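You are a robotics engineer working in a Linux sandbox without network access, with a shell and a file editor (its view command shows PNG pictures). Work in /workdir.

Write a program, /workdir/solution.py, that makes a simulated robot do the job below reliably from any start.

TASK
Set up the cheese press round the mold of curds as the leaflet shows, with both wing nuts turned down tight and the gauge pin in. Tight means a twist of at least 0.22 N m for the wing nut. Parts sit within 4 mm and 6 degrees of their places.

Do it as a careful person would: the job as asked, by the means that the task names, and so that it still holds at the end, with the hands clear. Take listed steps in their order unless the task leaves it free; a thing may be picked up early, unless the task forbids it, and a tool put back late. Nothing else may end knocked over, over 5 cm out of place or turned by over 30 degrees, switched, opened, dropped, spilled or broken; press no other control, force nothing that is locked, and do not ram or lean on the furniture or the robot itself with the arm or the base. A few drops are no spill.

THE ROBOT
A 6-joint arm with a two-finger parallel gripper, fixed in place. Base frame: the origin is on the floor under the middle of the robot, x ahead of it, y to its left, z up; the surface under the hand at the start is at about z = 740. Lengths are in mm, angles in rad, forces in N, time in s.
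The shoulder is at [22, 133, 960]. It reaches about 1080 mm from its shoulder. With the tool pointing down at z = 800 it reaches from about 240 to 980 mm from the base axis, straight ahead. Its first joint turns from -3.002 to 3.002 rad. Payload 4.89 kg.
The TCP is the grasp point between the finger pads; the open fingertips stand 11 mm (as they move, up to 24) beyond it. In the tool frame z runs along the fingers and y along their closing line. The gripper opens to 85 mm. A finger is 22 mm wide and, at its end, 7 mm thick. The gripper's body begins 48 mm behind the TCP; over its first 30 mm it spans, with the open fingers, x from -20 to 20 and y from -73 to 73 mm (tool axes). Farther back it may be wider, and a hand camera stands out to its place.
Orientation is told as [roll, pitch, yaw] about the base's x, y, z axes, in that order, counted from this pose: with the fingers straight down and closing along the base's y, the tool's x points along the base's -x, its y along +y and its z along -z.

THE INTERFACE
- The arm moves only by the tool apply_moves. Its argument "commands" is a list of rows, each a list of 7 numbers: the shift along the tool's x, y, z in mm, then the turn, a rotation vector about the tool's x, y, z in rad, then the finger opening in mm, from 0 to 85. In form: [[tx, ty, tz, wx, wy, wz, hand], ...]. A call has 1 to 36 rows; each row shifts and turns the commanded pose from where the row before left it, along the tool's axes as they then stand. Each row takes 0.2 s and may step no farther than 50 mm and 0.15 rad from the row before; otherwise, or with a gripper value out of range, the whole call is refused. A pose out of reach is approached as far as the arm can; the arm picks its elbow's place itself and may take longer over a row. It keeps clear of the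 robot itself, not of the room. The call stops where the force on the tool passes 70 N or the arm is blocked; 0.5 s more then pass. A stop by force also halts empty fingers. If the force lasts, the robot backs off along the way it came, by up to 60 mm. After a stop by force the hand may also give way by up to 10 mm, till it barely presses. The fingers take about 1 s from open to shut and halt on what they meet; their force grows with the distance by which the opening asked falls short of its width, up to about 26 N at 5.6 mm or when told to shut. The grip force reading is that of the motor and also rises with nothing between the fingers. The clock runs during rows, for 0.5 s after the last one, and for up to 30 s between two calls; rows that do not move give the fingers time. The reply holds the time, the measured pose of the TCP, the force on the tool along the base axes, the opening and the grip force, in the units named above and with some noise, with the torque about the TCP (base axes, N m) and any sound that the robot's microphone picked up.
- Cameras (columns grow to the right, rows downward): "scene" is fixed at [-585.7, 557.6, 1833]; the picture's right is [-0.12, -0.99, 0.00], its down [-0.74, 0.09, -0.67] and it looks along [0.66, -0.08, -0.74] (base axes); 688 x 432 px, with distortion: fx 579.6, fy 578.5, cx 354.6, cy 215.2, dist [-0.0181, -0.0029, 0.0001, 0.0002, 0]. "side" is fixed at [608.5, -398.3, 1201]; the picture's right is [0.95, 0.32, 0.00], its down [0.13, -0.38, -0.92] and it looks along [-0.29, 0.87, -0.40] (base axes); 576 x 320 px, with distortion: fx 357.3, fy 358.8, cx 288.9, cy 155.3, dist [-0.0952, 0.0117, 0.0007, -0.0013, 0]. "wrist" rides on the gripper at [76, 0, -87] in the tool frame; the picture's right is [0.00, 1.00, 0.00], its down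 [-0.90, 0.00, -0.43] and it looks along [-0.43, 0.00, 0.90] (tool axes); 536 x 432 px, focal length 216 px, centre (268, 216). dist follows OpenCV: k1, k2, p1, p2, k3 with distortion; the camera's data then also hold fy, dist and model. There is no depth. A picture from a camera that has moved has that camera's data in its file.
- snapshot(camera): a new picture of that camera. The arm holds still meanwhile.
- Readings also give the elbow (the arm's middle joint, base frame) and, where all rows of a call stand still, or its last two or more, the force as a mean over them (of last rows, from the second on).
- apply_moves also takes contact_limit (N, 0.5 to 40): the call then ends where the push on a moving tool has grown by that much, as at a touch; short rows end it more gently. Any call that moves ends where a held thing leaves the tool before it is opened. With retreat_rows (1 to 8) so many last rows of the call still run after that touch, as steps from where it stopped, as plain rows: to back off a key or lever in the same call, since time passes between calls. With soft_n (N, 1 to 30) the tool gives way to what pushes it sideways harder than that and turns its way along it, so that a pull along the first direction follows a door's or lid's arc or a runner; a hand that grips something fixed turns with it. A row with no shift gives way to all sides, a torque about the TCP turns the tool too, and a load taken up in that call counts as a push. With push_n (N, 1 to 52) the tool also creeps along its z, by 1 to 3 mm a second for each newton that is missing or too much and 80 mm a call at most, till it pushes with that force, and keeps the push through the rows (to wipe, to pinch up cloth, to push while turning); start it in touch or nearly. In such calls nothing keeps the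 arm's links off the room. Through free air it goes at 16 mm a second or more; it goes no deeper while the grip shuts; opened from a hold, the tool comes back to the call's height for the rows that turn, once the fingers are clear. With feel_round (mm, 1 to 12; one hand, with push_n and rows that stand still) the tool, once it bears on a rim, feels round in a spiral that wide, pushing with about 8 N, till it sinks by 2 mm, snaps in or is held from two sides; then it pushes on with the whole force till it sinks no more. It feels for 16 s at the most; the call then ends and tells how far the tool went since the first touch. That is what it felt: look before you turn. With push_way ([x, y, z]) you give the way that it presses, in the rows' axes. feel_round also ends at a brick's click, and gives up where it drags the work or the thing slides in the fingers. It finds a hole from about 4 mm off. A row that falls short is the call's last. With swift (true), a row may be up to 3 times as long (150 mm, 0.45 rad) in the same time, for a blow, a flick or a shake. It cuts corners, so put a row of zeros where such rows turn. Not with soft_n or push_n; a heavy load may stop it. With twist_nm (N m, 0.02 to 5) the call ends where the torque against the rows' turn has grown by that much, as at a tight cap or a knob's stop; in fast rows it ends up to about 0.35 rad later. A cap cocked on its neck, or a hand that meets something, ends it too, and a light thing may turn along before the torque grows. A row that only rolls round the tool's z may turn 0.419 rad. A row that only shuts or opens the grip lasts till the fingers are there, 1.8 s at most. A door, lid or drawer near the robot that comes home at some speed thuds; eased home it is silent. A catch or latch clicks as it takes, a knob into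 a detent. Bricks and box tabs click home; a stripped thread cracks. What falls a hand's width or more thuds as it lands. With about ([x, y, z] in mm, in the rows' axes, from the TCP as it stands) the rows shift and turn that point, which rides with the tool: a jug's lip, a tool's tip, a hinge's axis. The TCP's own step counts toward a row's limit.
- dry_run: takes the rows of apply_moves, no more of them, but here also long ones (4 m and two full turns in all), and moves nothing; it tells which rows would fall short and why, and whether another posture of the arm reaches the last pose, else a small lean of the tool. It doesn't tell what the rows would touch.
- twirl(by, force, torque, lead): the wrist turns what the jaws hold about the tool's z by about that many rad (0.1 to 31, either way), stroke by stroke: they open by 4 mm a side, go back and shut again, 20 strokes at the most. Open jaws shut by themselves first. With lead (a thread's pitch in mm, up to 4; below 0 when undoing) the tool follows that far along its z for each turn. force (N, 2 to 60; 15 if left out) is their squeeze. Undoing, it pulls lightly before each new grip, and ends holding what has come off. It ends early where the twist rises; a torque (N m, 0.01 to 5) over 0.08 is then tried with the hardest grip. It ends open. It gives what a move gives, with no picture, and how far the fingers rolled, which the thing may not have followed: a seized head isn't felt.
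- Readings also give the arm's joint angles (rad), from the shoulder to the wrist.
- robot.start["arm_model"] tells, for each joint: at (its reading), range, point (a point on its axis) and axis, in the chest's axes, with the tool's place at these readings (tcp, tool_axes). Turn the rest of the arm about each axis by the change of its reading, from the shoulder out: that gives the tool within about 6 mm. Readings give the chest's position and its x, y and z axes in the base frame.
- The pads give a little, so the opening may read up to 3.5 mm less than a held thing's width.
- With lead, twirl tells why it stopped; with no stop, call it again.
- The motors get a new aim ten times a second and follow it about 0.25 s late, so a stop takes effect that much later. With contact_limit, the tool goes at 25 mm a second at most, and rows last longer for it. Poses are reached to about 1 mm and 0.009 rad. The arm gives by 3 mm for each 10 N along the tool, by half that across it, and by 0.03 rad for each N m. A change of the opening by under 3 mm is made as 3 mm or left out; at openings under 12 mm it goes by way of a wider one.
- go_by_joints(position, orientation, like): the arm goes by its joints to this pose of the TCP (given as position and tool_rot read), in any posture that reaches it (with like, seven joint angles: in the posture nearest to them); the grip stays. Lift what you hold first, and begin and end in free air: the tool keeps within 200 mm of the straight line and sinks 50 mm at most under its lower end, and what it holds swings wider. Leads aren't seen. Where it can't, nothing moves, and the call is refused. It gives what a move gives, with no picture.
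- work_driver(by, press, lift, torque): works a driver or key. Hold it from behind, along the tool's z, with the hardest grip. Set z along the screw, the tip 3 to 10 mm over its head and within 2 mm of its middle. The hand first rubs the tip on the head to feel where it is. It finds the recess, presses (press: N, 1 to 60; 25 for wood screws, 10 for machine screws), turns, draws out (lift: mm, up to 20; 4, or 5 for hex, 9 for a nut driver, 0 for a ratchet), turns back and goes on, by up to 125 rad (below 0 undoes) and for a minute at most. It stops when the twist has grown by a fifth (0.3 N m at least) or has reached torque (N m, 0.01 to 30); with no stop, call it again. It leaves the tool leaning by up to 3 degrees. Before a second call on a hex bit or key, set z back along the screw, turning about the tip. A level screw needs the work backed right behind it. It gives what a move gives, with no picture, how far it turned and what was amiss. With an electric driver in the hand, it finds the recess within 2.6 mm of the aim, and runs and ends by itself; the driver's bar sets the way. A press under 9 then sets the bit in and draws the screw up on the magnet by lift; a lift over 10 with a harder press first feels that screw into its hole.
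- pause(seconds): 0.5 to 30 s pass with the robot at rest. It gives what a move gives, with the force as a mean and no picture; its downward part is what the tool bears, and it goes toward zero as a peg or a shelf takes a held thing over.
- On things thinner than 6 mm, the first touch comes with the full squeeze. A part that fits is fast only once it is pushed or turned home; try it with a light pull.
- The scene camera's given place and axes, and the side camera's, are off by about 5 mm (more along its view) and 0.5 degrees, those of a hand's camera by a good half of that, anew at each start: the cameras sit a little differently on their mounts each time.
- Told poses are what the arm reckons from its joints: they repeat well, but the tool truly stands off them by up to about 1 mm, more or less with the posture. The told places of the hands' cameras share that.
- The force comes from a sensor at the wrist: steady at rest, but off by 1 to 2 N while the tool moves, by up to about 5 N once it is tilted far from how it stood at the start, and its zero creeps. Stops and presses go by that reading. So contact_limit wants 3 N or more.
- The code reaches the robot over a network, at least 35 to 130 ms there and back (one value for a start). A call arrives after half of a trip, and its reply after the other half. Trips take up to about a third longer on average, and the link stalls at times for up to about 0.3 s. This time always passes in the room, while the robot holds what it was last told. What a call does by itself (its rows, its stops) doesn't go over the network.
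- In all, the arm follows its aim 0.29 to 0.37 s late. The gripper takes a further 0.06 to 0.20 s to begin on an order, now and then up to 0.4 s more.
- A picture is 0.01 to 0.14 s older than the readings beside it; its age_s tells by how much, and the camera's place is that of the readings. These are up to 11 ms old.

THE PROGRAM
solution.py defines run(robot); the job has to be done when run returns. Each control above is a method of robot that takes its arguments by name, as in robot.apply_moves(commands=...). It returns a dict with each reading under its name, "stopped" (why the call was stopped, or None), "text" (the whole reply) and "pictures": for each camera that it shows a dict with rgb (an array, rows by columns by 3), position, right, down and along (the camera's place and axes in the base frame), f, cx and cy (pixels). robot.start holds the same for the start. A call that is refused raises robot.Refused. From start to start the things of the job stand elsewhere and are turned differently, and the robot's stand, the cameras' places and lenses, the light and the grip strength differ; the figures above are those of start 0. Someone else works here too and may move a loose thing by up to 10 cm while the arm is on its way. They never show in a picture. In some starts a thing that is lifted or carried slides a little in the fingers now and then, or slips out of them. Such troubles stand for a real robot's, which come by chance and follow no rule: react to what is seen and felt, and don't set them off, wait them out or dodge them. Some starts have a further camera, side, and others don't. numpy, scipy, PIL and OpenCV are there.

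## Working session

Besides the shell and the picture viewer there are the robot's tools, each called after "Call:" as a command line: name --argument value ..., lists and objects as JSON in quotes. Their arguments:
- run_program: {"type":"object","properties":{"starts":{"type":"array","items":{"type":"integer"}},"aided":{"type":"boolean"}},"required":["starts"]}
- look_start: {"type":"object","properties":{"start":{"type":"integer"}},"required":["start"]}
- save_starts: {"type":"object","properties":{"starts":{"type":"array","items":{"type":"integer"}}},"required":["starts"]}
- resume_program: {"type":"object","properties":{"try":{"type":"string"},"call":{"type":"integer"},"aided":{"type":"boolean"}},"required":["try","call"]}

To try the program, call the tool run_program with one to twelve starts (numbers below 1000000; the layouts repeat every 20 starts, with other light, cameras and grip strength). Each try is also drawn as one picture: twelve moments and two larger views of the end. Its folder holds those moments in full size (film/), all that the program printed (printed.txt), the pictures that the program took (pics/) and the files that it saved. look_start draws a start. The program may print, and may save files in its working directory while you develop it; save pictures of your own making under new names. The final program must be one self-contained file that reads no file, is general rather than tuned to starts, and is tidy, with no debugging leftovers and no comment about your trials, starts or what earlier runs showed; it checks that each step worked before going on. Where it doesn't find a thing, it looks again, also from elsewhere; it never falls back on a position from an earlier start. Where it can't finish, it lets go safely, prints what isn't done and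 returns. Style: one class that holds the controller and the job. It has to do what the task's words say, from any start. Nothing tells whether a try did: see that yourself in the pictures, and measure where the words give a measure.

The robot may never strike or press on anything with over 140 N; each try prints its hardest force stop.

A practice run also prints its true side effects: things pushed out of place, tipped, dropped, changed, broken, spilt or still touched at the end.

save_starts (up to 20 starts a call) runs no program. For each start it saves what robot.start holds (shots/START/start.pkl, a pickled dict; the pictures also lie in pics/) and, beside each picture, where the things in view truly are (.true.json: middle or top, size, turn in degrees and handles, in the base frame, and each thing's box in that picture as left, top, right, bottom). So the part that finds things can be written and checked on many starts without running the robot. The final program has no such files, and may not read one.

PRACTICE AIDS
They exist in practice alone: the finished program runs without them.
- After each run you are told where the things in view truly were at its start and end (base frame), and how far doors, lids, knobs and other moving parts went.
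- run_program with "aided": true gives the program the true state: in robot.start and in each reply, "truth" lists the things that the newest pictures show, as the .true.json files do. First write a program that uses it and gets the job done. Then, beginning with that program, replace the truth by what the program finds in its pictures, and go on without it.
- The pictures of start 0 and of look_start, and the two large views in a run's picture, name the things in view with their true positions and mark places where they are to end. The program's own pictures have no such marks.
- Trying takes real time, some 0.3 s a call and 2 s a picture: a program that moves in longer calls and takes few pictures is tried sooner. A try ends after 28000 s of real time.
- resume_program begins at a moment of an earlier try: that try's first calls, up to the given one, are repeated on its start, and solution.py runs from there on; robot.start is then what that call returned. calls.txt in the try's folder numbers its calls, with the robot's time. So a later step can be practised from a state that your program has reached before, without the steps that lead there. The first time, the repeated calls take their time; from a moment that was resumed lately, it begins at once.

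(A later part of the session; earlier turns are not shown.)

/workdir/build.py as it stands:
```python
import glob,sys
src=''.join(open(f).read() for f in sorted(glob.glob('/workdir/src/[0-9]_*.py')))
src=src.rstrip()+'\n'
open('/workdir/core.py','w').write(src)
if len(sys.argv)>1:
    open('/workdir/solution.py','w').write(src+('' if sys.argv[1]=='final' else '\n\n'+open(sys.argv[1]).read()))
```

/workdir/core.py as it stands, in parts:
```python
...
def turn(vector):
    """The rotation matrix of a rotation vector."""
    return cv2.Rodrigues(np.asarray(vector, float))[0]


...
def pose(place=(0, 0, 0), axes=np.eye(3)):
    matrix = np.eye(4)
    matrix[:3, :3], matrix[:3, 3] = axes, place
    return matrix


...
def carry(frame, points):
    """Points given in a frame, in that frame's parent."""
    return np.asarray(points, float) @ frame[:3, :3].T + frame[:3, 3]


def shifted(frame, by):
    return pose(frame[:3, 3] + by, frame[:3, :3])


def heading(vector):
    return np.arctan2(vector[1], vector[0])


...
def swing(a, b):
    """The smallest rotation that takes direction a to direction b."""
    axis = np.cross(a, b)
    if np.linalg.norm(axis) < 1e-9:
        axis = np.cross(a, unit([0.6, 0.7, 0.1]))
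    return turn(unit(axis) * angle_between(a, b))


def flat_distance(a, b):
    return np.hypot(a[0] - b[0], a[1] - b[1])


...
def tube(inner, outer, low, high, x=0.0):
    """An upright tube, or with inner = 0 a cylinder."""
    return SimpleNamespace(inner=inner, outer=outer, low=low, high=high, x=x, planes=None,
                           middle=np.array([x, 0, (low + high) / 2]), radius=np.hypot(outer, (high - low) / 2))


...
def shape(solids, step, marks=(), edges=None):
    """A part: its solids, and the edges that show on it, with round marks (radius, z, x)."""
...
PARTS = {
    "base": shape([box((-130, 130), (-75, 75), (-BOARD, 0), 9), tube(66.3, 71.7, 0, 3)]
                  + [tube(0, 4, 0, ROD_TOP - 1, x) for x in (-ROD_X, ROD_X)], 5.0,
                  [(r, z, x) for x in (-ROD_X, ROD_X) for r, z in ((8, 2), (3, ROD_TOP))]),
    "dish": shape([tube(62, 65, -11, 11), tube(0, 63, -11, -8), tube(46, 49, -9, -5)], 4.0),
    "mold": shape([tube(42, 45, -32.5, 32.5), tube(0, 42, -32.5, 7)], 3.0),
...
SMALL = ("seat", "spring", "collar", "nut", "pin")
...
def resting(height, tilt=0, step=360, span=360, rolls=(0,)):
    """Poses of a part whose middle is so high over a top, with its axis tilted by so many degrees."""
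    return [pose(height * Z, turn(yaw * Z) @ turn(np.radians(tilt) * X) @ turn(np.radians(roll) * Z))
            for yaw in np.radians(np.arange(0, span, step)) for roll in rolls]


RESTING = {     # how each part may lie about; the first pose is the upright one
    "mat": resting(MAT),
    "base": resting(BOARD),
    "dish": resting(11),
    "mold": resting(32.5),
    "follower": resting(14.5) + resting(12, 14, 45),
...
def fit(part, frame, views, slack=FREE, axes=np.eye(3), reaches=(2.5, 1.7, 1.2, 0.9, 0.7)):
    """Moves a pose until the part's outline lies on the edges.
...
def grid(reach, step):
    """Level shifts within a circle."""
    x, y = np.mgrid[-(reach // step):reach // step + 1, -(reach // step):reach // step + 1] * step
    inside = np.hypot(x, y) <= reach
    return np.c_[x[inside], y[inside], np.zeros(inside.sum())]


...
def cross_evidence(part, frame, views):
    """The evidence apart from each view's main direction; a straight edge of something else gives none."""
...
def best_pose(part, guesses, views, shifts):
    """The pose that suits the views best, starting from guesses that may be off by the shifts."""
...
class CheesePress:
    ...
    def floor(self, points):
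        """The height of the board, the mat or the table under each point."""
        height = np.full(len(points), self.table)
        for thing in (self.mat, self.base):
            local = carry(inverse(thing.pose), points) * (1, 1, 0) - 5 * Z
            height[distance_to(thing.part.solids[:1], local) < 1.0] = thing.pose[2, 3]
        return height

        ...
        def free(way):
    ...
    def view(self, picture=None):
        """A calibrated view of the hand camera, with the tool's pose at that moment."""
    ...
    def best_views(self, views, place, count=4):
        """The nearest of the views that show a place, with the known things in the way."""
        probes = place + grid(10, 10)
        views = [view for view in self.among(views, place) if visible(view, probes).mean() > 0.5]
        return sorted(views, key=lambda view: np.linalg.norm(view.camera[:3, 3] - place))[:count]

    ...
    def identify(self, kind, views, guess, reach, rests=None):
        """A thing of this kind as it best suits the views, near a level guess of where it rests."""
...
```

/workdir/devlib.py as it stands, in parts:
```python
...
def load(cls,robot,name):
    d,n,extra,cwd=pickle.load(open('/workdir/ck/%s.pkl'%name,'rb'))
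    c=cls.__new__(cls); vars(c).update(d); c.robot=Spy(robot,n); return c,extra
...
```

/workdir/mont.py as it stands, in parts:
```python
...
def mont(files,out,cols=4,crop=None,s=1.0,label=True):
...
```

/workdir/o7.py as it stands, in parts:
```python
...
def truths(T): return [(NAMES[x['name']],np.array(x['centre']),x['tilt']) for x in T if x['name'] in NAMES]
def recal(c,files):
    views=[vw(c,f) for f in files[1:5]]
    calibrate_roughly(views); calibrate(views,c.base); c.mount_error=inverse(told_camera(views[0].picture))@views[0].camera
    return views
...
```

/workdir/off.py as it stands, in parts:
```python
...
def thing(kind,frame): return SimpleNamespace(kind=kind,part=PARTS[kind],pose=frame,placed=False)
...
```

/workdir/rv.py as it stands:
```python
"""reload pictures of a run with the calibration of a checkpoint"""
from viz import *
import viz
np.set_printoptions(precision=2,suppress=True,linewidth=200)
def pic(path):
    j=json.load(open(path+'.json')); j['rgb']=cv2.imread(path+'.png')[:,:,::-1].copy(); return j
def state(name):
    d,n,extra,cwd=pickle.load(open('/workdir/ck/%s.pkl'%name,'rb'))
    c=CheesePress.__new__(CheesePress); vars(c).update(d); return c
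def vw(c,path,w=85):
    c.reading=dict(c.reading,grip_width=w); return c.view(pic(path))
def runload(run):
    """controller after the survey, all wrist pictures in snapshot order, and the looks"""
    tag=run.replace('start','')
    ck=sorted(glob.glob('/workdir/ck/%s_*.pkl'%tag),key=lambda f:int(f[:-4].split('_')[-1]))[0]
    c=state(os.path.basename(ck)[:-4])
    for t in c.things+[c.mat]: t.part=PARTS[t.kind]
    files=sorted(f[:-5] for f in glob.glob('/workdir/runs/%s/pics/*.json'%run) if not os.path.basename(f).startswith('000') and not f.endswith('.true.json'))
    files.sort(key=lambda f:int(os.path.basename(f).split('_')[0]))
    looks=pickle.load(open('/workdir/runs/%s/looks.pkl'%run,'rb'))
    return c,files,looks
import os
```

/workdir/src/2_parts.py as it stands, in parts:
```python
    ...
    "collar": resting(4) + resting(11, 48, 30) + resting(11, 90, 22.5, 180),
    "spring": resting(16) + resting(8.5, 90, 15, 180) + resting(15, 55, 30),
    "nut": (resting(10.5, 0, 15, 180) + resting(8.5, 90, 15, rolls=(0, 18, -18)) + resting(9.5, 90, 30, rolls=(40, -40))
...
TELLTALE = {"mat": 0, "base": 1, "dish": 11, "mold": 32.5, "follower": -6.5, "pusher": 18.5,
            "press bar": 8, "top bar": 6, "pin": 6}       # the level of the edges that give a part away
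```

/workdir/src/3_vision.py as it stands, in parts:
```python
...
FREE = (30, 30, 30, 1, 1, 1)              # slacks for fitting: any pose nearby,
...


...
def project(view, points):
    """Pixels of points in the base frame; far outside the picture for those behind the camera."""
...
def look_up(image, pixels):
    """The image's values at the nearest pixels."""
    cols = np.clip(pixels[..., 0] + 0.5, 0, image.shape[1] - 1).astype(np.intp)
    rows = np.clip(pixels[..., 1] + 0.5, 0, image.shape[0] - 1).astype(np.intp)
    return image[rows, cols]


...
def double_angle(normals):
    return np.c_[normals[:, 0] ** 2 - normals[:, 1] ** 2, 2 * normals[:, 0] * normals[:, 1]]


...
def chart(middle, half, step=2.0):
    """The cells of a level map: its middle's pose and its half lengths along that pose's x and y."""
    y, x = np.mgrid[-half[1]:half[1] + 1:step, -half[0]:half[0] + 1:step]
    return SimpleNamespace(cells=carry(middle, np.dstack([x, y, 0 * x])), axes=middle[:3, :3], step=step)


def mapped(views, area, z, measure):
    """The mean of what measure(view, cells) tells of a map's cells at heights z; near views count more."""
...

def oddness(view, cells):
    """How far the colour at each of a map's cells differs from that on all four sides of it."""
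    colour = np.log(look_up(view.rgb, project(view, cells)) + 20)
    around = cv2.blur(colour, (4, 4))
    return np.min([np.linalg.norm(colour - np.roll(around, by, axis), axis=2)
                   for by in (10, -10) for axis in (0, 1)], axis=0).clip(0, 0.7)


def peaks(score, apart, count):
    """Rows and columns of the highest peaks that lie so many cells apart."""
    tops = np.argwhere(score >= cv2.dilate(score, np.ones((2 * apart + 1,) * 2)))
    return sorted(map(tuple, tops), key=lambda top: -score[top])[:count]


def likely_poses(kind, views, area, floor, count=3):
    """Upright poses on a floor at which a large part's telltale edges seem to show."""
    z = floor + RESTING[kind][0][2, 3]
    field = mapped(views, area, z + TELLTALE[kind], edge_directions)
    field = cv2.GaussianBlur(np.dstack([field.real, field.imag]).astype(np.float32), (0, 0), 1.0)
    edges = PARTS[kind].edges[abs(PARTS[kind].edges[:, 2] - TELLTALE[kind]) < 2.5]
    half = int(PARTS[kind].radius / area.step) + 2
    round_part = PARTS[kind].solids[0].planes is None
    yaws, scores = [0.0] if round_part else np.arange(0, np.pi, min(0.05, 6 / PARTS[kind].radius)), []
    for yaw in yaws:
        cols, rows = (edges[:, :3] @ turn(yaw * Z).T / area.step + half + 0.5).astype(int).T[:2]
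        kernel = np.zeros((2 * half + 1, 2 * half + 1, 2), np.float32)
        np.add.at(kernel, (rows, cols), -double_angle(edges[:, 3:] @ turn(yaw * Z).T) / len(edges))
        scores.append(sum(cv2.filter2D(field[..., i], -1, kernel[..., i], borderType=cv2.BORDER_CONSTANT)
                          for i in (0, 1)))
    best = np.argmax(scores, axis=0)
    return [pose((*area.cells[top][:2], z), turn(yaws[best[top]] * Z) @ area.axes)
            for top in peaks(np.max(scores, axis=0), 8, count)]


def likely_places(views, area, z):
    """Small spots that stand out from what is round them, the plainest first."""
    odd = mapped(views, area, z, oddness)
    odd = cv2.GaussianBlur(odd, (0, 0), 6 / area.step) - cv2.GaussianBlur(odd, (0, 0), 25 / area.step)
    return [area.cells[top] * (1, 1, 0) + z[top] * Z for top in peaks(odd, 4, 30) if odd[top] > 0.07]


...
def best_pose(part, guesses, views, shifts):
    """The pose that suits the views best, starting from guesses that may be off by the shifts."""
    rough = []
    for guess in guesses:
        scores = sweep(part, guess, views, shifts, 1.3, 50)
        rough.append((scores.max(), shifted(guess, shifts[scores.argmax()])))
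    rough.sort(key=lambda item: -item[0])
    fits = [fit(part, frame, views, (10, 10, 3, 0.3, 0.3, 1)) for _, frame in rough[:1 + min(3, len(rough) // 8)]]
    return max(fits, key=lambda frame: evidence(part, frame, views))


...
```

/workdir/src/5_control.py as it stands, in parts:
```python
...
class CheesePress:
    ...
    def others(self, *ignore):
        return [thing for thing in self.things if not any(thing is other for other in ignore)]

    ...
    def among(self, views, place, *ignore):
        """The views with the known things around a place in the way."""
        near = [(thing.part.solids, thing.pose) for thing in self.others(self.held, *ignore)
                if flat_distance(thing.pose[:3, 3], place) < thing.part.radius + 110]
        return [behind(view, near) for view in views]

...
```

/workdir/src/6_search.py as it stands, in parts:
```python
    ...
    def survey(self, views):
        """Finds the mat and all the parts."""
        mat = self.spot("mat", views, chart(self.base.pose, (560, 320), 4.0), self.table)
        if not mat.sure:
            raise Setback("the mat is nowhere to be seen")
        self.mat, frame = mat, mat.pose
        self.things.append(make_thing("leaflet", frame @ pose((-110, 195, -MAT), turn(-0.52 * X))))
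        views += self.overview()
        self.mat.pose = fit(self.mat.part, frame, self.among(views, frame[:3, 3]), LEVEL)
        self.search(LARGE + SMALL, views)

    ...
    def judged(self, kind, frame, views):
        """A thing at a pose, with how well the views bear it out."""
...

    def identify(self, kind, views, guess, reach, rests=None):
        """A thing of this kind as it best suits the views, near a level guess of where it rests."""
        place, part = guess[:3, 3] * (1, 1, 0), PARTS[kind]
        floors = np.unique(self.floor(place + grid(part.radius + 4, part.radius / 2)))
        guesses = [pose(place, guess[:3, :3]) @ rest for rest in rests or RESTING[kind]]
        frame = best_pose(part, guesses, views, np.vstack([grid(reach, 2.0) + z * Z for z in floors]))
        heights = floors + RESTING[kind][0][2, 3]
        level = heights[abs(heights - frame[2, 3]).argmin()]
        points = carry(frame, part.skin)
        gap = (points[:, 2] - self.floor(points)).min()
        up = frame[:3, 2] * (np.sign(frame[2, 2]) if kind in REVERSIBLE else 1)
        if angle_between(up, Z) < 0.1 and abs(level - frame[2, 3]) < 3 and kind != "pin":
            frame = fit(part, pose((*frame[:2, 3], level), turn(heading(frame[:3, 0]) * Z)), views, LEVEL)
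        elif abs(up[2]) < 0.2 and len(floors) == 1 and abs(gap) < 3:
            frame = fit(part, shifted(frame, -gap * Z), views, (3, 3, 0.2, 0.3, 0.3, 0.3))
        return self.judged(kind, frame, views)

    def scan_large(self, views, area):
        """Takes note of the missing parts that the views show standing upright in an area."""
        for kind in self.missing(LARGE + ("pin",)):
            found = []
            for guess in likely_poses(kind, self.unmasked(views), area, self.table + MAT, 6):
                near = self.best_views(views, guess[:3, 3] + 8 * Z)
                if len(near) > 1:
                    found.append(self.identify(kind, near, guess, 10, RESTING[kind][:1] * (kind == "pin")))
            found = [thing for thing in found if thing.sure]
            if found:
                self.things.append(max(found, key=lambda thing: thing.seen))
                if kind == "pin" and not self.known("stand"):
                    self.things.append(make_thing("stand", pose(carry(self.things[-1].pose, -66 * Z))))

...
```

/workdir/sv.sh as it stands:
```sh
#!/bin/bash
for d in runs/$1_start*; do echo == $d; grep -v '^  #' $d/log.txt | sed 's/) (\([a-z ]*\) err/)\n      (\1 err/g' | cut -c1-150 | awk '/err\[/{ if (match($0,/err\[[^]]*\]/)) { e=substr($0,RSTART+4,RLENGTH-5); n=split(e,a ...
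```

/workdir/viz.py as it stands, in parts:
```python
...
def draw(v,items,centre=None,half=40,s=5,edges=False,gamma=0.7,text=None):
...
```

```bash
cd /workdir; ./sv.sh 027
```

```text
== runs/027_start26
#13 calibrate_camera 741.02 [430.62 530.17 779.02] [-1.42  2.36 -2.41] (0.77 0.84 0.78 0.72)
#29 scan [432.  15.] (spring collar nut)
#35 scan [ 189. -201.] (spring nut)
#41 scan [-426.  -24.] (spring nut)
#47 scan [-450.  135.] (spring nut)
#53 scan [483. 135.] (spring nut)
#59 scan [483.  78.] (spring nut)
#65 scan [-369. -180.] (spring nut)
#71 scan [ 426. -177.] (spring nut)
#75 scan [-525.   72.] (spring nut)
#81 scan [-480.  135.] (spring nut)
#87 scan [540.  54.] (spring nut)
#93 scan [ 456. -108.] (nut)
#99 scan [-489.   78.] (nut)
      (nut err[-0.7  0.5  1.4] T90 ev72 t91)
      (seat err[ 1.3 -1.   5. ] T0 ev39 t21)
      (collar err[-0.5 -0.4  0.2] T51 ev63 t51)
      (spring err[-0.6  0.1  0.5] T90 ev46 t90))
#99 advance dish 277.20 902.38 91.88
clock 309.4
== runs/027_start28
#13 calibrate_camera 740.12 [466.9  706.45 778.12] [-0.96  0.05 -5.79] (0.78 0.78 0.79 0.79)
#29 scan [303.  36.] (seat spring nut)
#35 scan [ 420. -195.] (spring nut)
#41 scan [ 243. -150.] (spring nut)
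#47 scan [ 348. -219.] (nut)
#53 scan [483. 135.] (nut)
#59 scan [486.  75.] (nut)
#65 scan [420. -69.] ()
#65 survey [ -0.3  -35.3  -26.01] () ((dish err[ 0.1 -0.2 -3. ] T0 ev424 t1)
      (pusher err[-0.1 -0.9 -1.8] T23 ev156 t23)
      (seat err[-0.4 -0.5  0.1] T50 ev77 t49)
      (nut err[ 0.2 -0.8  0. ] T90 ev50 t90)
      (spring err[-0.  -0.8 -0.7] T90 ev52 t92)
      (nut err[-0.  -1.1  0.1] T90 ev66 t91))
#65 advance dish 156.80 449.64 51.70
clock 180.3
== runs/027_start37
#13 calibrate_camera 740.62 [413.91 584.42 778.62] [-4.22 -0.77  1.43] (0.79 0.82 0.77 0.77)
#29 scan [385. -66.] (seat spring collar nut)
#35 scan [219. -14.] (seat spring collar nut)
#41 scan [-450.   15.] (seat spring collar nut)
#47 scan [ 197. -158.] (seat spring nut)
#53 scan [479.  61.] (seat spring nut)
#59 scan [ 242. -244.] ()
      (follower err[0.2 0.4 1.1] T0 ev231 tnan)
      (pusher err[ 0.6  1.  -0.1] T19 ev150 t19)
      (pin err[ 0.6  0.6 31.9] T0 ev93 t1)
      (nut err[0.2 0.7 0.7] T143 ev67 t142)
      (seat err[-0.1  0.1  0.6] T90 ev54 t91)
      (spring err[-0.   0.2  0.6] T90 ev61 t87))
#59 advance dish 138.10 473.22 43.86
clock 167.4
== runs/027_start38
#13 calibrate_camera 740.42 [360.69 600.66 778.42] [ 0.02  1.04 -0.47] (0.81 0.85 0.79 0.73)
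#29 scan [ 230. -201.] (spring collar nut)
#35 scan [-424.  -27.] (spring collar nut)
#39 scan [281.  12.] (collar nut)
#45 scan [ 425. -201.] ()
      (pin err[ 0.2  0.2 32.5] T0 ev86 t1)
      (seat err[ 0.3 -0.2 -0.9] T44 ev69 t45)
      (nut err[0.4 0.6 0.4] T90 ev47 t85)
      (spring err[3.1 1.5 3. ] T0 ev70 t14)
      (collar err[-0.2 -0.7  0.1] T90 ev43 t90)
      (nut err[ 0.9 -0.2 -0.7] T83 ev64 t85))
#45 advance dish 114.20 334.37 43.31
clock 141.3
```

```bash
cd /workdir
cat > o9.py <<'E'
from o7 import *
rng=np.random.default_rng(1)
def cases(run,maxd=100):
    c,files,looks=runload(run); recal(c,files)
    c.things=[t for t in c.things if t.kind not in SMALL or t.kind=='pin']
    T0=truths(json.load(open('shots/%d/all.json'%(int(run.split('start')[1])%20))))
    for l in looks:
        if l['by'] in('survey','overview') or len(l['shots'])<2: continue
        T=truths(l['truth']) if l['truth'] else T0
        T=[t for t in T if t[0] in SMALL[:4] and flat_distance(t[1],l['place'])<maxd]
        if T:
            vs=[vw(c,files[i]) for i in l['shots']]
            for t in T: yield c,l,vs,t
if __name__=='__main__':
  ims=[];n=0;t0=time.time()
  for run in sys.argv[2:]:
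    for c,l,vs,(kind,p,tilt) in cases(run):
        lead=p+np.r_[rng.normal(0,2.5,2),0]; lead[2]=c.floor(lead[None])[0]+6
        nr=c.best_views(vs,lead)
        if len(nr)<2: continue
        R=sorted((c.identify(k,nr,pose(lead),8) for k in SMALL[:4]),key=lambda t:-t.evidence); b=R[0]
        tl=np.degrees(np.arccos(np.clip(b.pose[2,2],-1,1))); dt=abs(tl-tilt) if kind=='nut' else min(abs(tl-tilt),abs(180-tl-tilt))
        bad=b.kind!=kind or not b.sure or dt>7 or np.linalg.norm(b.pose[:3,3]-p)>2.6; n+=1
        if bad or b.evidence<50:
            txt='%s %s%d d%.0f n%d-> %s t%.0f ev%.0f x%.0f e%s 2nd %s%.0f'%(run[-2:],kind,tilt,flat_distance(p,l['place']),len(nr),b.kind,tl,b.evidence,cross_evidence(b.part,b.pose,nr),(b.pose[:3,3]-p).round(1),R[1].kind,R[1].evidence)
            print('BAD ' if bad else 'weak',txt)
            if bad: ims+=[draw(v,[(b.part,b.pose)],centre=p,half=30,s=4,text=txt[:28] if i==0 else None) for i,v in enumerate((nr*2)[:3])]
  print(n,'cases %.2f s each'%((time.time()-t0)/n))
  if ims: mont(ims[:54],'pics/%s.png'%sys.argv[1],9)
E
(python3 o9.py m1 027_start26 027_start28 026_start29 026_start20 > /tmp/a.txt & python3 o9.py m2 027_start37 027_start38 026_start21 026_start27 > /tmp/b.txt; wait); cat /tmp/a.txt /tmp/b.txt
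```

```text
BAD  26 spring90 d76 n2-> spring t97 ev29 x-4 e[-3.2 -2.1  0.9] 2nd collar23
BAD  26 spring90 d10 n3-> spring t93 ev23 x2 e[-1.6  0.5 -2.3] 2nd collar12
weak 26 spring90 d0 n3-> spring t89 ev49 x22 e[-0.9 -0.3  0.8] 2nd collar17
weak 28 spring90 d75 n3-> spring t92 ev48 x11 e[-0.5 -1.9  0.5] 2nd collar20
weak 28 nut90 d70 n3-> nut t90 ev50 x26 e[ 0.2 -0.8  0. ] 2nd collar-4
BAD  28 spring90 d76 n3-> spring t91 ev42 x3 e[ 1.1 -1.5 -4. ] 2nd collar16
BAD  28 spring90 d0 n3-> spring t89 ev35 x13 e[ 5.2  4.6 -0.5] 2nd collar7
BAD  29 nut90 d91 n2-> nut t98 ev65 x34 e[-0.5  0.1 -0.5] 2nd collar18
BAD  20 seat0 d53 n3-> seat t10 ev75 x47 e[-0.6 -0.1  1.6] 2nd collar19
90 cases 0.74 s each
BAD  37 spring90 d97 n2-> spring t93 ev46 x1 e[-1.5  1.1 -2.6] 2nd collar20
weak 37 seat90 d71 n3-> seat t88 ev34 x10 e[ 0.6 -0.1 -1.8] 2nd collar20
weak 38 nut90 d73 n3-> nut t87 ev48 x25 e[0.7 0.4 0.3] 2nd collar-1
weak 38 collar90 d1 n3-> collar t90 ev43 x15 e[-0.2 -0.7  0.1] 2nd seat20
weak 38 collar90 d0 n3-> collar t89 ev42 x15 e[-0.2 -0.7  0.1] 2nd seat18
weak 38 nut90 d73 n3-> nut t87 ev50 x32 e[ 0.5 -0.   0.3] 2nd collar3
weak 38 collar90 d50 n3-> collar t92 ev37 x10 e[ 0.  -0.1 -0. ] 2nd seat13
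weak 21 seat52 d54 n3-> seat t52 ev49 x17 e[-0.6  0.1  0.4] 2nd collar16
83 cases 0.77 s each
```

View /workdir/pics/m1.png

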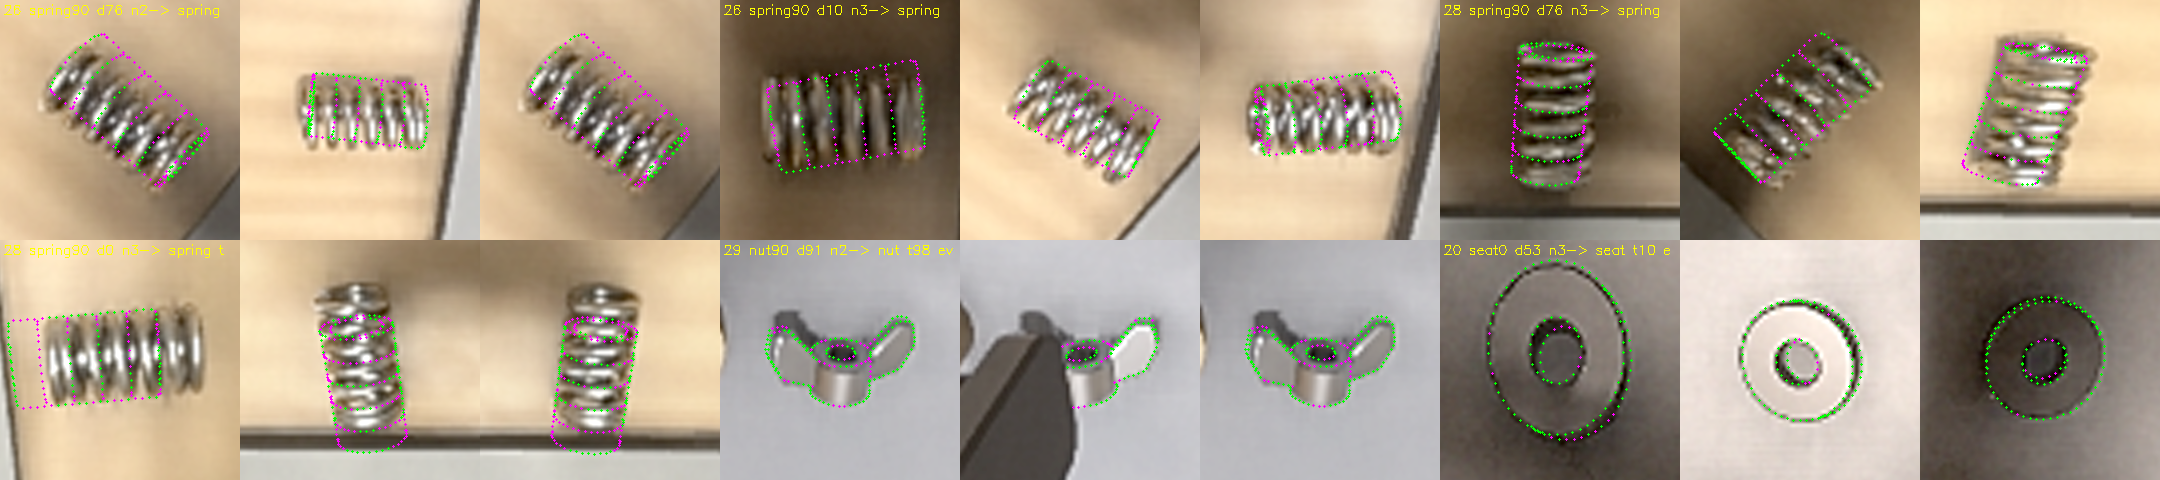

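```bash
cd /workdir && python3 - <<'E'
p='src/6_search.py'; s=open(p).read()
old=s[s.index("    def identify("):s.index("    def scan_large(")]
new='''    def identify(self, kind, views, guess, reach, rests=None):
        """A thing of this kind as it best suits the views, near a level guess of where it rests.

        It is taken to stand or lie squarely on a floor, unless it plainly leans.
        """
        place, part = guess[:3, 3] * (1, 1, 0), PARTS[kind]
        floors = np.unique(self.floor(place + grid(part.radius + 4, part.radius / 2)))
        guesses = [pose(place, guess[:3, :3]) @ rest for rest in rests or RESTING[kind]]
        frame = best_pose(part, guesses, views, np.vstack([grid(reach, 2.0) + z * Z for z in floors]))
        found = [self.judged(kind, frame, views)]
        if found[0].evidence < 10:
            return found[0]
        axis = frame[:3, 2]
        if abs(axis[2]) < 0.4:
            square = pose(frame[:3, 3] * (1, 1, 0), swing(axis, axis * (1, 1, 0)) @ frame[:3, :3])
            square[2, 3], slack = -carry(square, part.skin)[:, 2].min(), (10, 10, 0.2, 1e-3, 0.3, 0.3)
        else:
            square, slack = pose((*frame[:2, 3], 0), turn(heading(frame[:3, 0]) * Z)) @ RESTING[kind][0], LEVEL
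        hinge = turn(heading(axis) * Z)[:, [1, 0, 2]]
        found += [self.judged(kind, fit(part, shifted(square, z * Z), views, slack, hinge), views) for z in floors]
        return max(found, key=lambda thing: thing.evidence * (0.85 if thing is found[0] else 1))

'''
s=s.replace(old,new)
s=s.replace("""        near = [(thing.part.solids, thing.pose) for thing in self.others(self.held, *ignore)
""","XX")
open(p,'w').write(s)
p='src/5_control.py'; s=open(p).read()
s=s.replace("""        near = [(thing.part.solids, thing.pose) for thing in self.others(self.held, *ignore)
""","""        near = [(thing.part.solids, thing.pose) for thing in self.others(self.held, *ignore) + [self.mat]
""")
open(p,'w').write(s)
p='src/6_search.py'; s=open(p).read()
s=s.replace("        self.mat.pose = fit(self.mat.part, frame, self.among(views, frame[:3, 3]), LEVEL)\n","        self.mat.pose = fit(self.mat.part, frame, views, LEVEL)\n")
open(p,'w').write(s)
E
python3 build.py; cat > o10.py <<'E'
from o9 import *
sp=float(sys.argv[1])
PARTS['spring']=shape([tube(6.2,8.5,-15,15)],1.5,[(8.5,z,0) for z in np.arange(-15+sp,15-sp/2,sp)])
R0=list(RESTING['spring'])
C=[]
for run in ['027_start26','027_start28','026_start20','027_start37','027_start38']:
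    C+=[(run,c,l,vs,t) for c,l,vs,t in cases(run) if t[0]=='spring' or t[0]=='nut']
for step in (15,7.5):
  RESTING['spring']=resting(16)+resting(8.5,90,step,180)+resting(15,55,30)
  out={0:[],90:[],'nut':[]}
  for run,c,l,vs,(kind,p,tilt) in C:
    for k in range(2 if tilt and kind=='spring' else 1):
        lead=p+np.r_[rng.normal(0,2.5,2),0]; lead[2]=c.floor(lead[None])[0]+6
        nr=c.best_views(vs,lead)
        if len(nr)<2: continue
        b=c.identify('spring',nr,pose(lead),8)
        if kind=='nut': out['nut'].append('%.0f'%b.evidence); continue
        out[tilt].append('%.0f/%.0f/%.1f'%(b.evidence,cross_evidence(b.part,b.pose,nr),np.linalg.norm(b.pose[:3,3]-p))+('/%.0f'%(np.degrees(heading(b.pose[:3,2]))%180) if tilt else ''))
  for k in out: print(sp,step,k,' '.join(out[k]))
E
(python3 o10.py 3 > /tmp/a.txt & python3 o10.py 2 > /tmp/b.txt; wait); cat /tmp/a.txt /tmp/b.txt; python3 o10.py 6
```

```text
3.0 15 0 116/44/1.0 151/62/0.6 119/48/0.5 134/43/0.8 103/49/0.7 -43/-47/16.7
3.0 15 90 49/-0/2.7/145 57/1/3.9/143 50/15/0.9/134 47/15/1.0/134 48/15/7.3/154 33/15/7.3/152 35/1/4.1/56 47/5/4.9/47 68/42/1.0/46 45/26/6.5/45 57/1/2.1/47 53/1/1.9/48 57/28/2.6/46 76/42/2.3/46 70/14/0.4/46 71/14/0.4/46 87/43/0.7/46 87/43/0.6/46 47/8/1.5/44 57/6/0.1/42 81/49/0.4/43 81/51/0.4/43 71/49/0.3/43 73/40/0.9/44 68/28/0.5/43 67/29/0.4/43
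3.0 15 nut -3 -13 -15 -23 -20 -25 -21 -11 -23 -30 -19 -3 -2 17 -1 16 7 -8 -2 -9 23 -10 -11
3.0 7.5 0 116/44/1.0 150/61/0.6 119/48/0.5 135/43/0.8 -9/-23/4.9 107/49/0.5
3.0 7.5 90 62/5/5.5/141 60/5/5.4/141 55/14/0.7/136 33/-0/9.6/137 46/18/5.9/151 48/15/7.3/154 66/11/2.0/47 67/12/1.8/47 67/45/1.1/46 68/42/1.0/46 55/-0/2.1/47 46/-2/4.1/44 72/47/2.0/46 72/48/2.0/46 71/14/0.4/46 70/13/0.4/46 86/42/0.6/46 87/43/0.6/46 52/-3/2.4/36 57/6/0.2/42 79/49/0.3/43 81/50/0.3/43 72/39/0.6/43 73/44/1.0/44 70/29/1.0/43 70/28/1.1/43
3.0 7.5 nut -24 -4 -15 -24 -13 -27 -23 -9 -46 -30 -22 2 -4 -11 2 13 10 8 -25 -26 -6 -6 -6
2.0 15 0 148/59/0.9 183/77/0.6 179/69/1.2 161/52/0.8 125/61/0.8 -59/-68/17.4
2.0 15 90 67/0/2.2/138 68/-1/2.3/143 67/17/1.2/134 70/19/0.7/135 46/19/7.4/152 44/19/7.7/152 88/13/1.7/47 88/13/1.7/47 71/45/2.7/46 58/33/5.9/46 57/0/3.1/38 66/2/1.3/47 90/51/2.1/46 58/41/4.1/46 80/17/0.4/46 85/15/0.6/46 105/52/0.7/46 107/53/0.6/46 71/7/1.0/44 50/-5/1.8/36 97/47/0.2/44 97/48/0.2/44 85/46/3.3/44 90/49/0.5/44 86/34/0.4/43 88/37/2.0/43
2.0 15 nut -0 23 -17 -39 -3 -30 -36 -0 -38 -38 -33 5 13 26 9 26 18 -3 -18 -6 33 -10 -9
2.0 7.5 0 150/59/0.9 186/74/0.6 148/57/0.5 161/53/0.8 -3/-26/4.7 137/58/0.5
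2.0 7.5 90 68/-1/2.3/142 67/-1/2.3/143 31/-1/10.1/137 42/6/1.9/145 54/19/6.2/151 45/19/7.2/152 88/13/1.7/47 87/12/1.7/47 84/45/1.7/46 85/51/1.2/46 60/2/3.1/39 64/2/1.5/44 90/55/2.3/46 72/47/2.3/46 82/12/0.7/45 84/17/0.6/46 105/52/0.7/46 104/52/0.7/46 63/7/0.2/42 72/0/2.5/49 98/49/0.2/44 97/48/0.1/44 90/49/0.7/44 90/50/0.6/44 60/18/10.2/43 84/35/0.3/43
2.0 7.5 nut -5 36 -31 2 -21 -44 -20 -4 -57 -37 -46 12 -9 -39 20 26 17 13 -43 -5 4 -15 -12
6.0 15 0 85/31/1.2 116/50/0.6 89/38/0.6 101/35/0.8 73/35/0.8 -28/-27/10.6
6.0 15 90 34/-0/2.1/146 34/-0/2.1/146 18/3/5.2/119 20/6/6.1/118 32/12/6.8/154 31/12/8.8/157 54/10/1.8/47 54/11/1.8/47 52/6/7.5/44 50/20/1.0/46 39/1/1.9/48 39/0/2.0/48 49/17/1.2/46 49/17/1.1/46 53/13/0.5/46 54/13/0.5/46 67/36/0.8/46 68/36/0.8/46 46/0/3.3/37 46/6/2.0/43 56/30/1.0/43 60/22/0.2/43 55/27/0.5/44 56/30/0.6/44 37/9/10.2/43 52/26/0.3/43
6.0 15 nut -4 -5 -3 -10 -7 -8 -1 3 -15 -23 -20 1 1 10 -2 -1 15 -4 -6 -5 8 -6 -6
6.0 7.5 0 85/31/1.2 119/51/0.6 91/39/0.6 101/35/0.8 -18/-21/5.6 84/39/0.6
6.0 7.5 90 35/1/2.1/143 38/2/2.0/143 39/11/0.8/137 45/14/0.6/135 49/21/1.0/134 23/8/9.7/118 53/11/1.8/47 54/11/1.8/47 54/27/2.0/46 54/27/1.9/46 43/3/5.0/43 40/2/1.9/48 37/15/6.6/46 60/18/1.7/47 54/14/0.5/45 53/13/0.5/46 66/35/0.8/46 66/39/0.8/46 45/-0/3.6/38 46/1/3.8/38 60/25/0.2/43 61/23/0.3/43 55/26/0.5/44 56/34/0.7/44 36/8/10.2/43 52/26/0.3/43
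6.0 7.5 nut -4 -5 4 -14 -6 -10 -9 -2 -32 -24 -14 -11 4 11 7 5 -5 -2 -15 -14 -10 -0 -6
```

```bash
cd /workdir && python3 - <<'E'
p='src/3_vision.py'; s=open(p).read()
old=s[s.index("def likely_poses("):s.index("def likely_places(")]
new='''def likely_matches(field, area, points, weights, yaws, count):
    """The level poses at which a pattern of points suits a map best; weights(yaw) are the points' own."""
    half, scores = int(np.linalg.norm(points, axis=1).max() / area.step) + 2, []
    layers = [cv2.GaussianBlur(part(field).astype(np.float32), (0, 0), 1.0) for part in (np.real, np.imag)]
    for yaw in yaws:
        cols, rows = (points @ turn(yaw * Z).T / area.step + half + 0.5).astype(int).T[:2]
        kernel = np.zeros((2 * half + 1, 2 * half + 1), np.complex64)
        np.add.at(kernel, (rows, cols), weights(yaw))
        scores.append(sum(cv2.filter2D(layer, -1, part(kernel).copy(), borderType=cv2.BORDER_CONSTANT)
                          for layer, part in zip(layers, (np.real, np.imag))))
    best = np.argmax(scores, axis=0)
    return [pose(area.cells[top] * (1, 1, 0), turn(yaws[best[top]] * Z) @ area.axes)
            for top in peaks(np.max(scores, axis=0), 8, count)]


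def likely_poses(kind, views, area, floor, count=3):
    """Upright poses on a floor at which a large part's telltale edges seem to show."""
    part, z = PARTS[kind], floor + RESTING[kind][0][2, 3]
    edges = part.edges[abs(part.edges[:, 2] - TELLTALE[kind]) < 2.5]
    normals = -double_angle(edges[:, 3:]) @ (1, 1j)
    yaws = [0.0] if part.solids[0].planes is None else np.arange(0, np.pi, min(0.05, 6 / part.radius))
    field = mapped(views, area, z + TELLTALE[kind], edge_directions)
    return [shifted(frame, z * Z) for frame in likely_matches(
        field, area, edges[:, :3], lambda yaw: normals * np.exp(2j * yaw), yaws, count)]


def lying_spring(views, place):
    """Where a spring may lie near a place on a floor: its coils make a patch that is full of edges."""
    area, points = chart(pose(place), (32, 32), 1.0), chart(pose(), (13, 21), 0.5).cells.reshape(-1, 3)
    inside = (abs(points) < (9, 16.5, 1)).all(1)
    field = mapped(views, area, place[2] + 8.5, edge_density)
    frame = likely_matches(field, area, points, lambda _: inside - inside.mean(), np.arange(0, np.pi, 0.05), 1)[0]
    return shifted(frame, place[2] * Z) @ resting(8.5, 90)[0]


'''
s=s.replace(old,new)
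s=s.replace('''def oddness(''','''def edge_density(view, cells):
    """How thick the edges lie at a map's cells, from 0 to 1."""
    density = cv2.GaussianBlur(np.linalg.norm(view.field, axis=2), (0, 0), 1.5)
    return np.minimum(4 * look_up(density, project(view, cells)), 1)


def oddness(''')
old=s[s.index("    rough.sort(key=lambda item: -item[0])"):s.index("    return max(fits, key=lambda frame: evidence")]
new='''    rough[1:] = sorted(rough[1:], key=lambda item: -item[0])[:1 + min(3, len(rough) // 8)]
    fits = [fit(part, frame, views, (10, 10, 3, 0.3, 0.3, 1)) for _, frame in rough]
'''
s=s.replace(old,new)
open(p,'w').write(s)
p='src/2_parts.py'; s=open(p).read()
s=s.replace('"spring": resting(16) + resting(8.5, 90, 15, 180) + resting(15, 55, 30),','"spring": resting(16) + resting(14, 68, 30),')
open(p,'w').write(s)
p='src/6_search.py'; s=open(p).read()
old=s[s.index("        found = [self.judged(kind, frame, views)]"):s.index("    def scan_large(")]
new='''        free, axis = self.judged(kind, frame, views), frame[:3, 2]
        if abs(axis[2]) > 0.4:
            square, slack = pose((*frame[:2, 3], 0), turn(heading(frame[:3, 0]) * Z)) @ RESTING[kind][0], LEVEL
        else:
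            square, slack = pose(frame[:3, 3] * (1, 1, 0), swing(axis, axis * (1, 1, 0)) @ frame[:3, :3]), LYING
            square[2, 3] = -carry(square, part.skin)[:, 2].min()
        squares = [fit(part, shifted(square, z * Z), views, slack, turn(heading(axis) * Z))
                   for z in floors if free.evidence > 10]
        if kind == "spring":
            squares = [frame for frame in squares if slack is LEVEL] + [
                fit(part, lying_spring(views, place + z * Z), views, (0.3, 0.3, 0.01, 1e-3, 1e-3, 0.01)) for z in floors]
        return max([free] + [self.judged(kind, frame, views) for frame in squares],
                   key=lambda thing: thing.evidence * (0.8 if thing is free else 1))

'''
s=s.replace(old,new)
open(p,'w').write(s)
p='src/3_vision.py'; s=open(p).read()
s=s.replace("""LEVEL = (30, 30, 0.01, 1e-5, 1e-5, 1)     # or one that keeps its height and lean
""","""LEVEL = (30, 30, 0.01, 1e-5, 1e-5, 1)     # one that keeps its height and lean,
LYING = (30, 30, 0.3, 0.3, 1e-5, 1)       # or one that may also roll about the first axis
""")
open(p,'w').write(s)
E
python3 build.py; cat > o10.py <<'E'
from o9 import *
sp=float(sys.argv[1])
PARTS['spring']=shape([tube(6.2,8.5,-15,15)],1.5,[(8.5,z,0) for z in np.arange(-15+sp,15-sp/2,sp)])
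C=[]
for run in ['027_start26','027_start28','026_start20','027_start37','027_start38']:
    C+=[(run,c,l,vs,t) for c,l,vs,t in cases(run) if t[0]=='spring' or t[0]=='nut']
out={0:[],90:[],'nut':[],'raw':[]};t0=time.time()
for run,c,l,vs,(kind,p,tilt) in C:
    for k in range(2 if kind=='spring' and not tilt else 1):
        lead=p+np.r_[rng.normal(0,2.5,2),0]; lead[2]=c.floor(lead[None])[0]+6
        nr=c.best_views(vs,lead)
        if len(nr)<2: continue
        b=c.identify('spring',nr,pose(lead),8)
        if kind=='nut': out['nut'].append('%.0f'%b.evidence); continue
        if tilt:
            f=lying_spring(nr,lead-6*Z); out['raw'].append('%.1f/%.0f'%(np.linalg.norm(f[:3,3]-p),np.degrees(heading(f[:3,2]))%180))
        out[tilt].append('%.0f/%.0f/%.1f'%(b.evidence,cross_evidence(b.part,b.pose,nr),np.linalg.norm(b.pose[:3,3]-p))+('/%.0f'%(np.degrees(heading(b.pose[:3,2]))%180) if tilt else ''))
for k in out: print(sp,k,' '.join(out[k]))
print(time.time()-t0)
E
(python3 o10.py 3 > /tmp/a.txt & python3 o10.py 6 > /tmp/b.txt; wait); cat /tmp/a.txt /tmp/b.txt
```

```text
3.0 0 114/43/1.0 117/46/1.0 150/63/0.6 154/63/0.6 120/47/0.5 120/46/0.5 133/43/0.8 134/43/0.8 -23/-4/8.9 -13/1/9.0 110/48/0.5 94/33/0.9
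3.0 90 50/-2/1.4/145 34/8/2.0/131 31/8/7.7/122 35/1/6.2/39 32/11/5.0/47 16/-7/5.2/60 44/29/5.4/47 69/13/0.2/45 72/40/1.5/45 41/4/0.9/45 76/46/0.4/44 60/47/0.8/44 28/0/3.8/53
3.0 nut -1 -4 -12 -11 -25 -26 -22 8 -22 -35 -28 12 7 1 9 19 11 -5 -17 -9 -4 -10 -17
3.0 raw 1.1/144 2.3/130 2.0/130 11.8/124 4.7/48 11.3/124 4.7/48 0.7/45 2.6/45 1.5/45 1.2/45 1.5/45 18.9/136
16.501375198364258
6.0 0 85/31/1.2 85/31/1.2 119/50/0.6 117/50/0.6 91/38/0.6 91/38/0.6 101/34/0.8 101/34/0.8 -11/-14/9.3 -3/-11/9.3 84/39/0.6 -8/-15/6.7
6.0 90 34/-2/1.4/145 25/5/1.4/131 35/14/0.9/131 18/-2/9.5/31 32/-0/2.2/53 28/-1/9.1/39 31/-4/3.0/53 50/13/0.3/45 59/28/1.3/45 31/4/1.0/45 59/20/0.3/44 51/18/0.4/44 27/5/3.0/34
6.0 nut -7 -2 -7 -13 -8 -21 -11 -4 -14 -28 -19 2 0 -11 12 -4 18 -10 -5 2 -1 -0 -16
6.0 raw 1.1/144 2.3/130 2.0/130 11.8/124 4.7/48 11.3/124 4.7/48 0.7/45 2.6/45 1.5/45 1.2/45 1.5/45 18.9/136
16.02609157562256
```

```bash
cd /workdir && cat > o11.py <<'E'
from o9 import *
ims=[]
for run in ['027_start26','027_start28','026_start20','027_start37','027_start38']:
  for c,l,vs,(kind,p,tilt) in cases(run):
    if kind!='spring' or not(tilt or run[-2:]=='38'): continue
    lead=p.copy(); lead[2]=c.floor(lead[None])[0]+6
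    nr=c.best_views(vs,lead)
    if len(nr)<2: continue
    area=chart(pose(lead),(32,32),1.0)
    col=[]
    for fn in (edge_density,):
        f=mapped(nr,area,lead[2]+2.5,fn)
        col.append(cv2.resize(cv2.cvtColor((f[::-1]*255).clip(0,255).astype(np.uint8),cv2.COLOR_GRAY2BGR),(140,140)))
    for v in (nr*2)[:3]:
        im,m,d=top(v,pose(lead+2.5*Z),(-32,33),(-32,33),0.5); im[~m]//=3; col.append(cv2.resize(im,(140,140)))
    ims.append(np.vstack(col))
mont(ims,'pics/m.png',15)
E
python3 o11.py
```

```text
(no output)
```

View /workdir/pics/m.png

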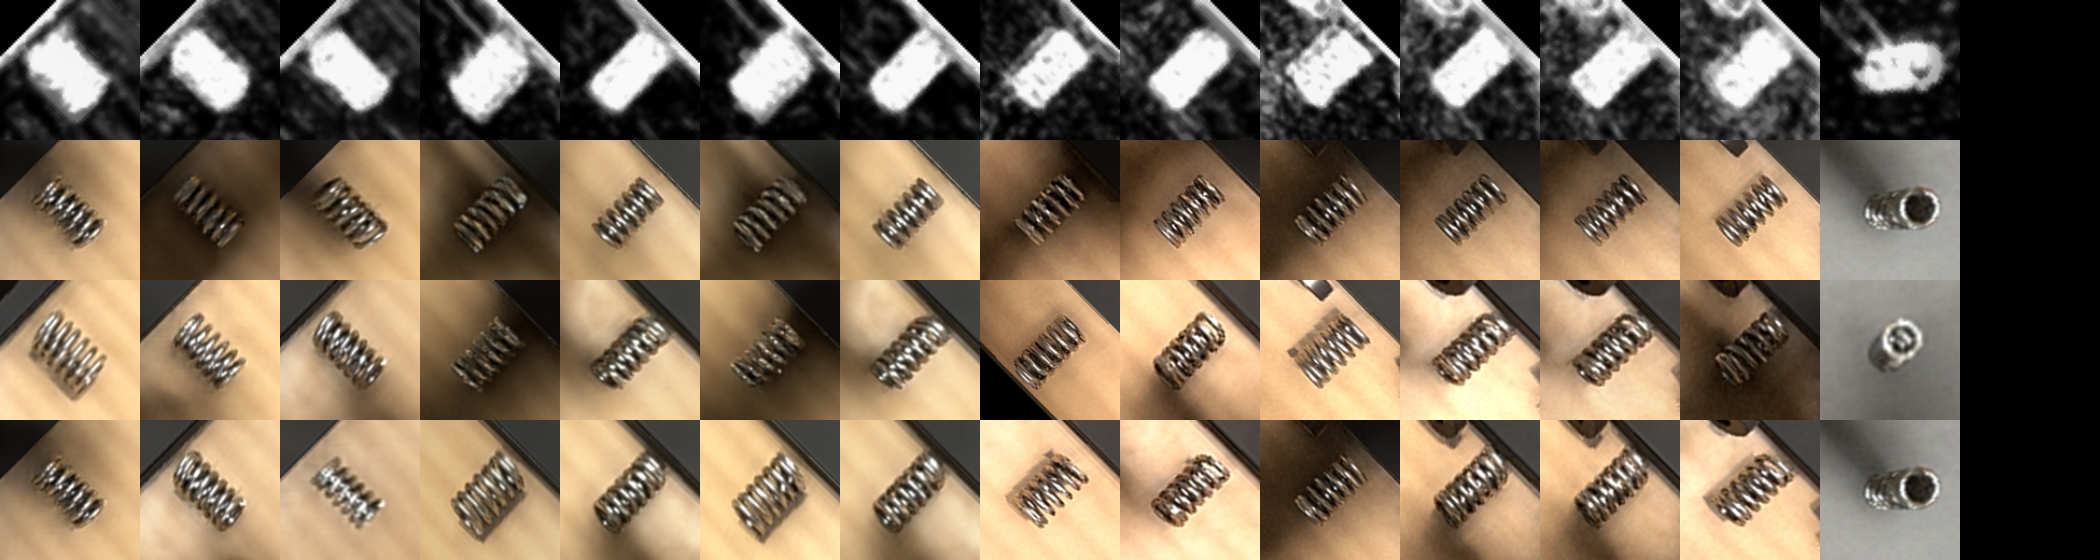

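```bash
cd /workdir && python3 - <<'E'
p='src/3_vision.py'; s=open(p).read()
old=s[s.index("def edge_density("):s.index("def oddness(")]
new='''def stripes(view, cells):
    """How plainly the picture is finely striped at a map's cells."""
    grey = np.log(view.rgb.mean(2) + 20)
    light, dark = (cv2.morphologyEx(grey, way, np.ones((7, 7))) for way in (cv2.MORPH_CLOSE, cv2.MORPH_OPEN))
    return look_up(light - dark, project(view, cells)).clip(0, 0.6)


'''
s=s.replace(old,new).replace("place[2] + 8.5, edge_density)","place[2] + 8.5, stripes)").replace("its coils make a patch that is full of edges","its coils make a striped patch")
open(p,'w').write(s)
E
python3 build.py; sed -i 's/edge_density/stripes/; s/f\[::-1\]\*255/f[::-1]*400/' o11.py; (python3 o10.py 3 > /tmp/a.txt & python3 o10.py 6 > /tmp/b.txt; wait); cat /tmp/a.txt /tmp/b.txt; python3 o11.py
```

```text
3.0 0 114/43/1.0 117/46/1.0 150/63/0.6 154/63/0.6 120/47/0.5 120/46/0.5 133/43/0.8 134/43/0.8 -26/-9/8.2 -15/2/9.0 110/48/0.5 94/33/0.9
3.0 90 55/2/1.3/135 51/15/0.7/134 53/22/1.0/135 66/11/2.0/47 66/34/2.1/47 57/1/2.1/47 69/36/2.5/47 72/14/0.4/45 83/42/0.8/45 46/6/0.8/45 79/47/0.2/44 66/42/0.1/44 65/27/0.2/44
3.0 nut -1 -4 -12 -11 -25 -26 -22 8 -22 -35 -28 12 7 1 9 19 11 -5 -17 -9 -4 -10 -17
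3.0 raw 1.1/136 1.1/133 0.8/136 2.0/48 1.9/48 1.6/48 2.5/48 0.4/45 1.2/45 1.0/45 0.7/45 0.2/45 0.7/45
18.09201955795288
6.0 0 85/31/1.2 85/31/1.2 119/50/0.6 117/50/0.6 91/38/0.6 91/38/0.6 101/34/0.8 101/34/0.8 -20/-21/8.5 -7/-13/9.3 84/39/0.6 -8/-15/6.7
6.0 90 33/2/1.2/136 41/14/0.7/133 47/20/0.9/135 53/10/1.8/47 51/24/2.0/47 40/1/2.0/48 52/29/2.3/47 53/13/0.5/45 65/39/0.9/45 35/6/0.9/45 60/22/0.2/44 54/25/0.2/44 50/24/0.2/44
6.0 nut -7 -2 -7 -13 -8 -21 -11 -4 -14 -28 -19 2 0 -11 12 1 18 -10 -5 2 -1 -0 -16
6.0 raw 1.1/136 1.1/133 0.8/136 2.0/48 1.9/48 1.6/48 2.5/48 0.4/45 1.2/45 1.0/45 0.7/45 0.2/45 0.7/45
16.840968370437622
```

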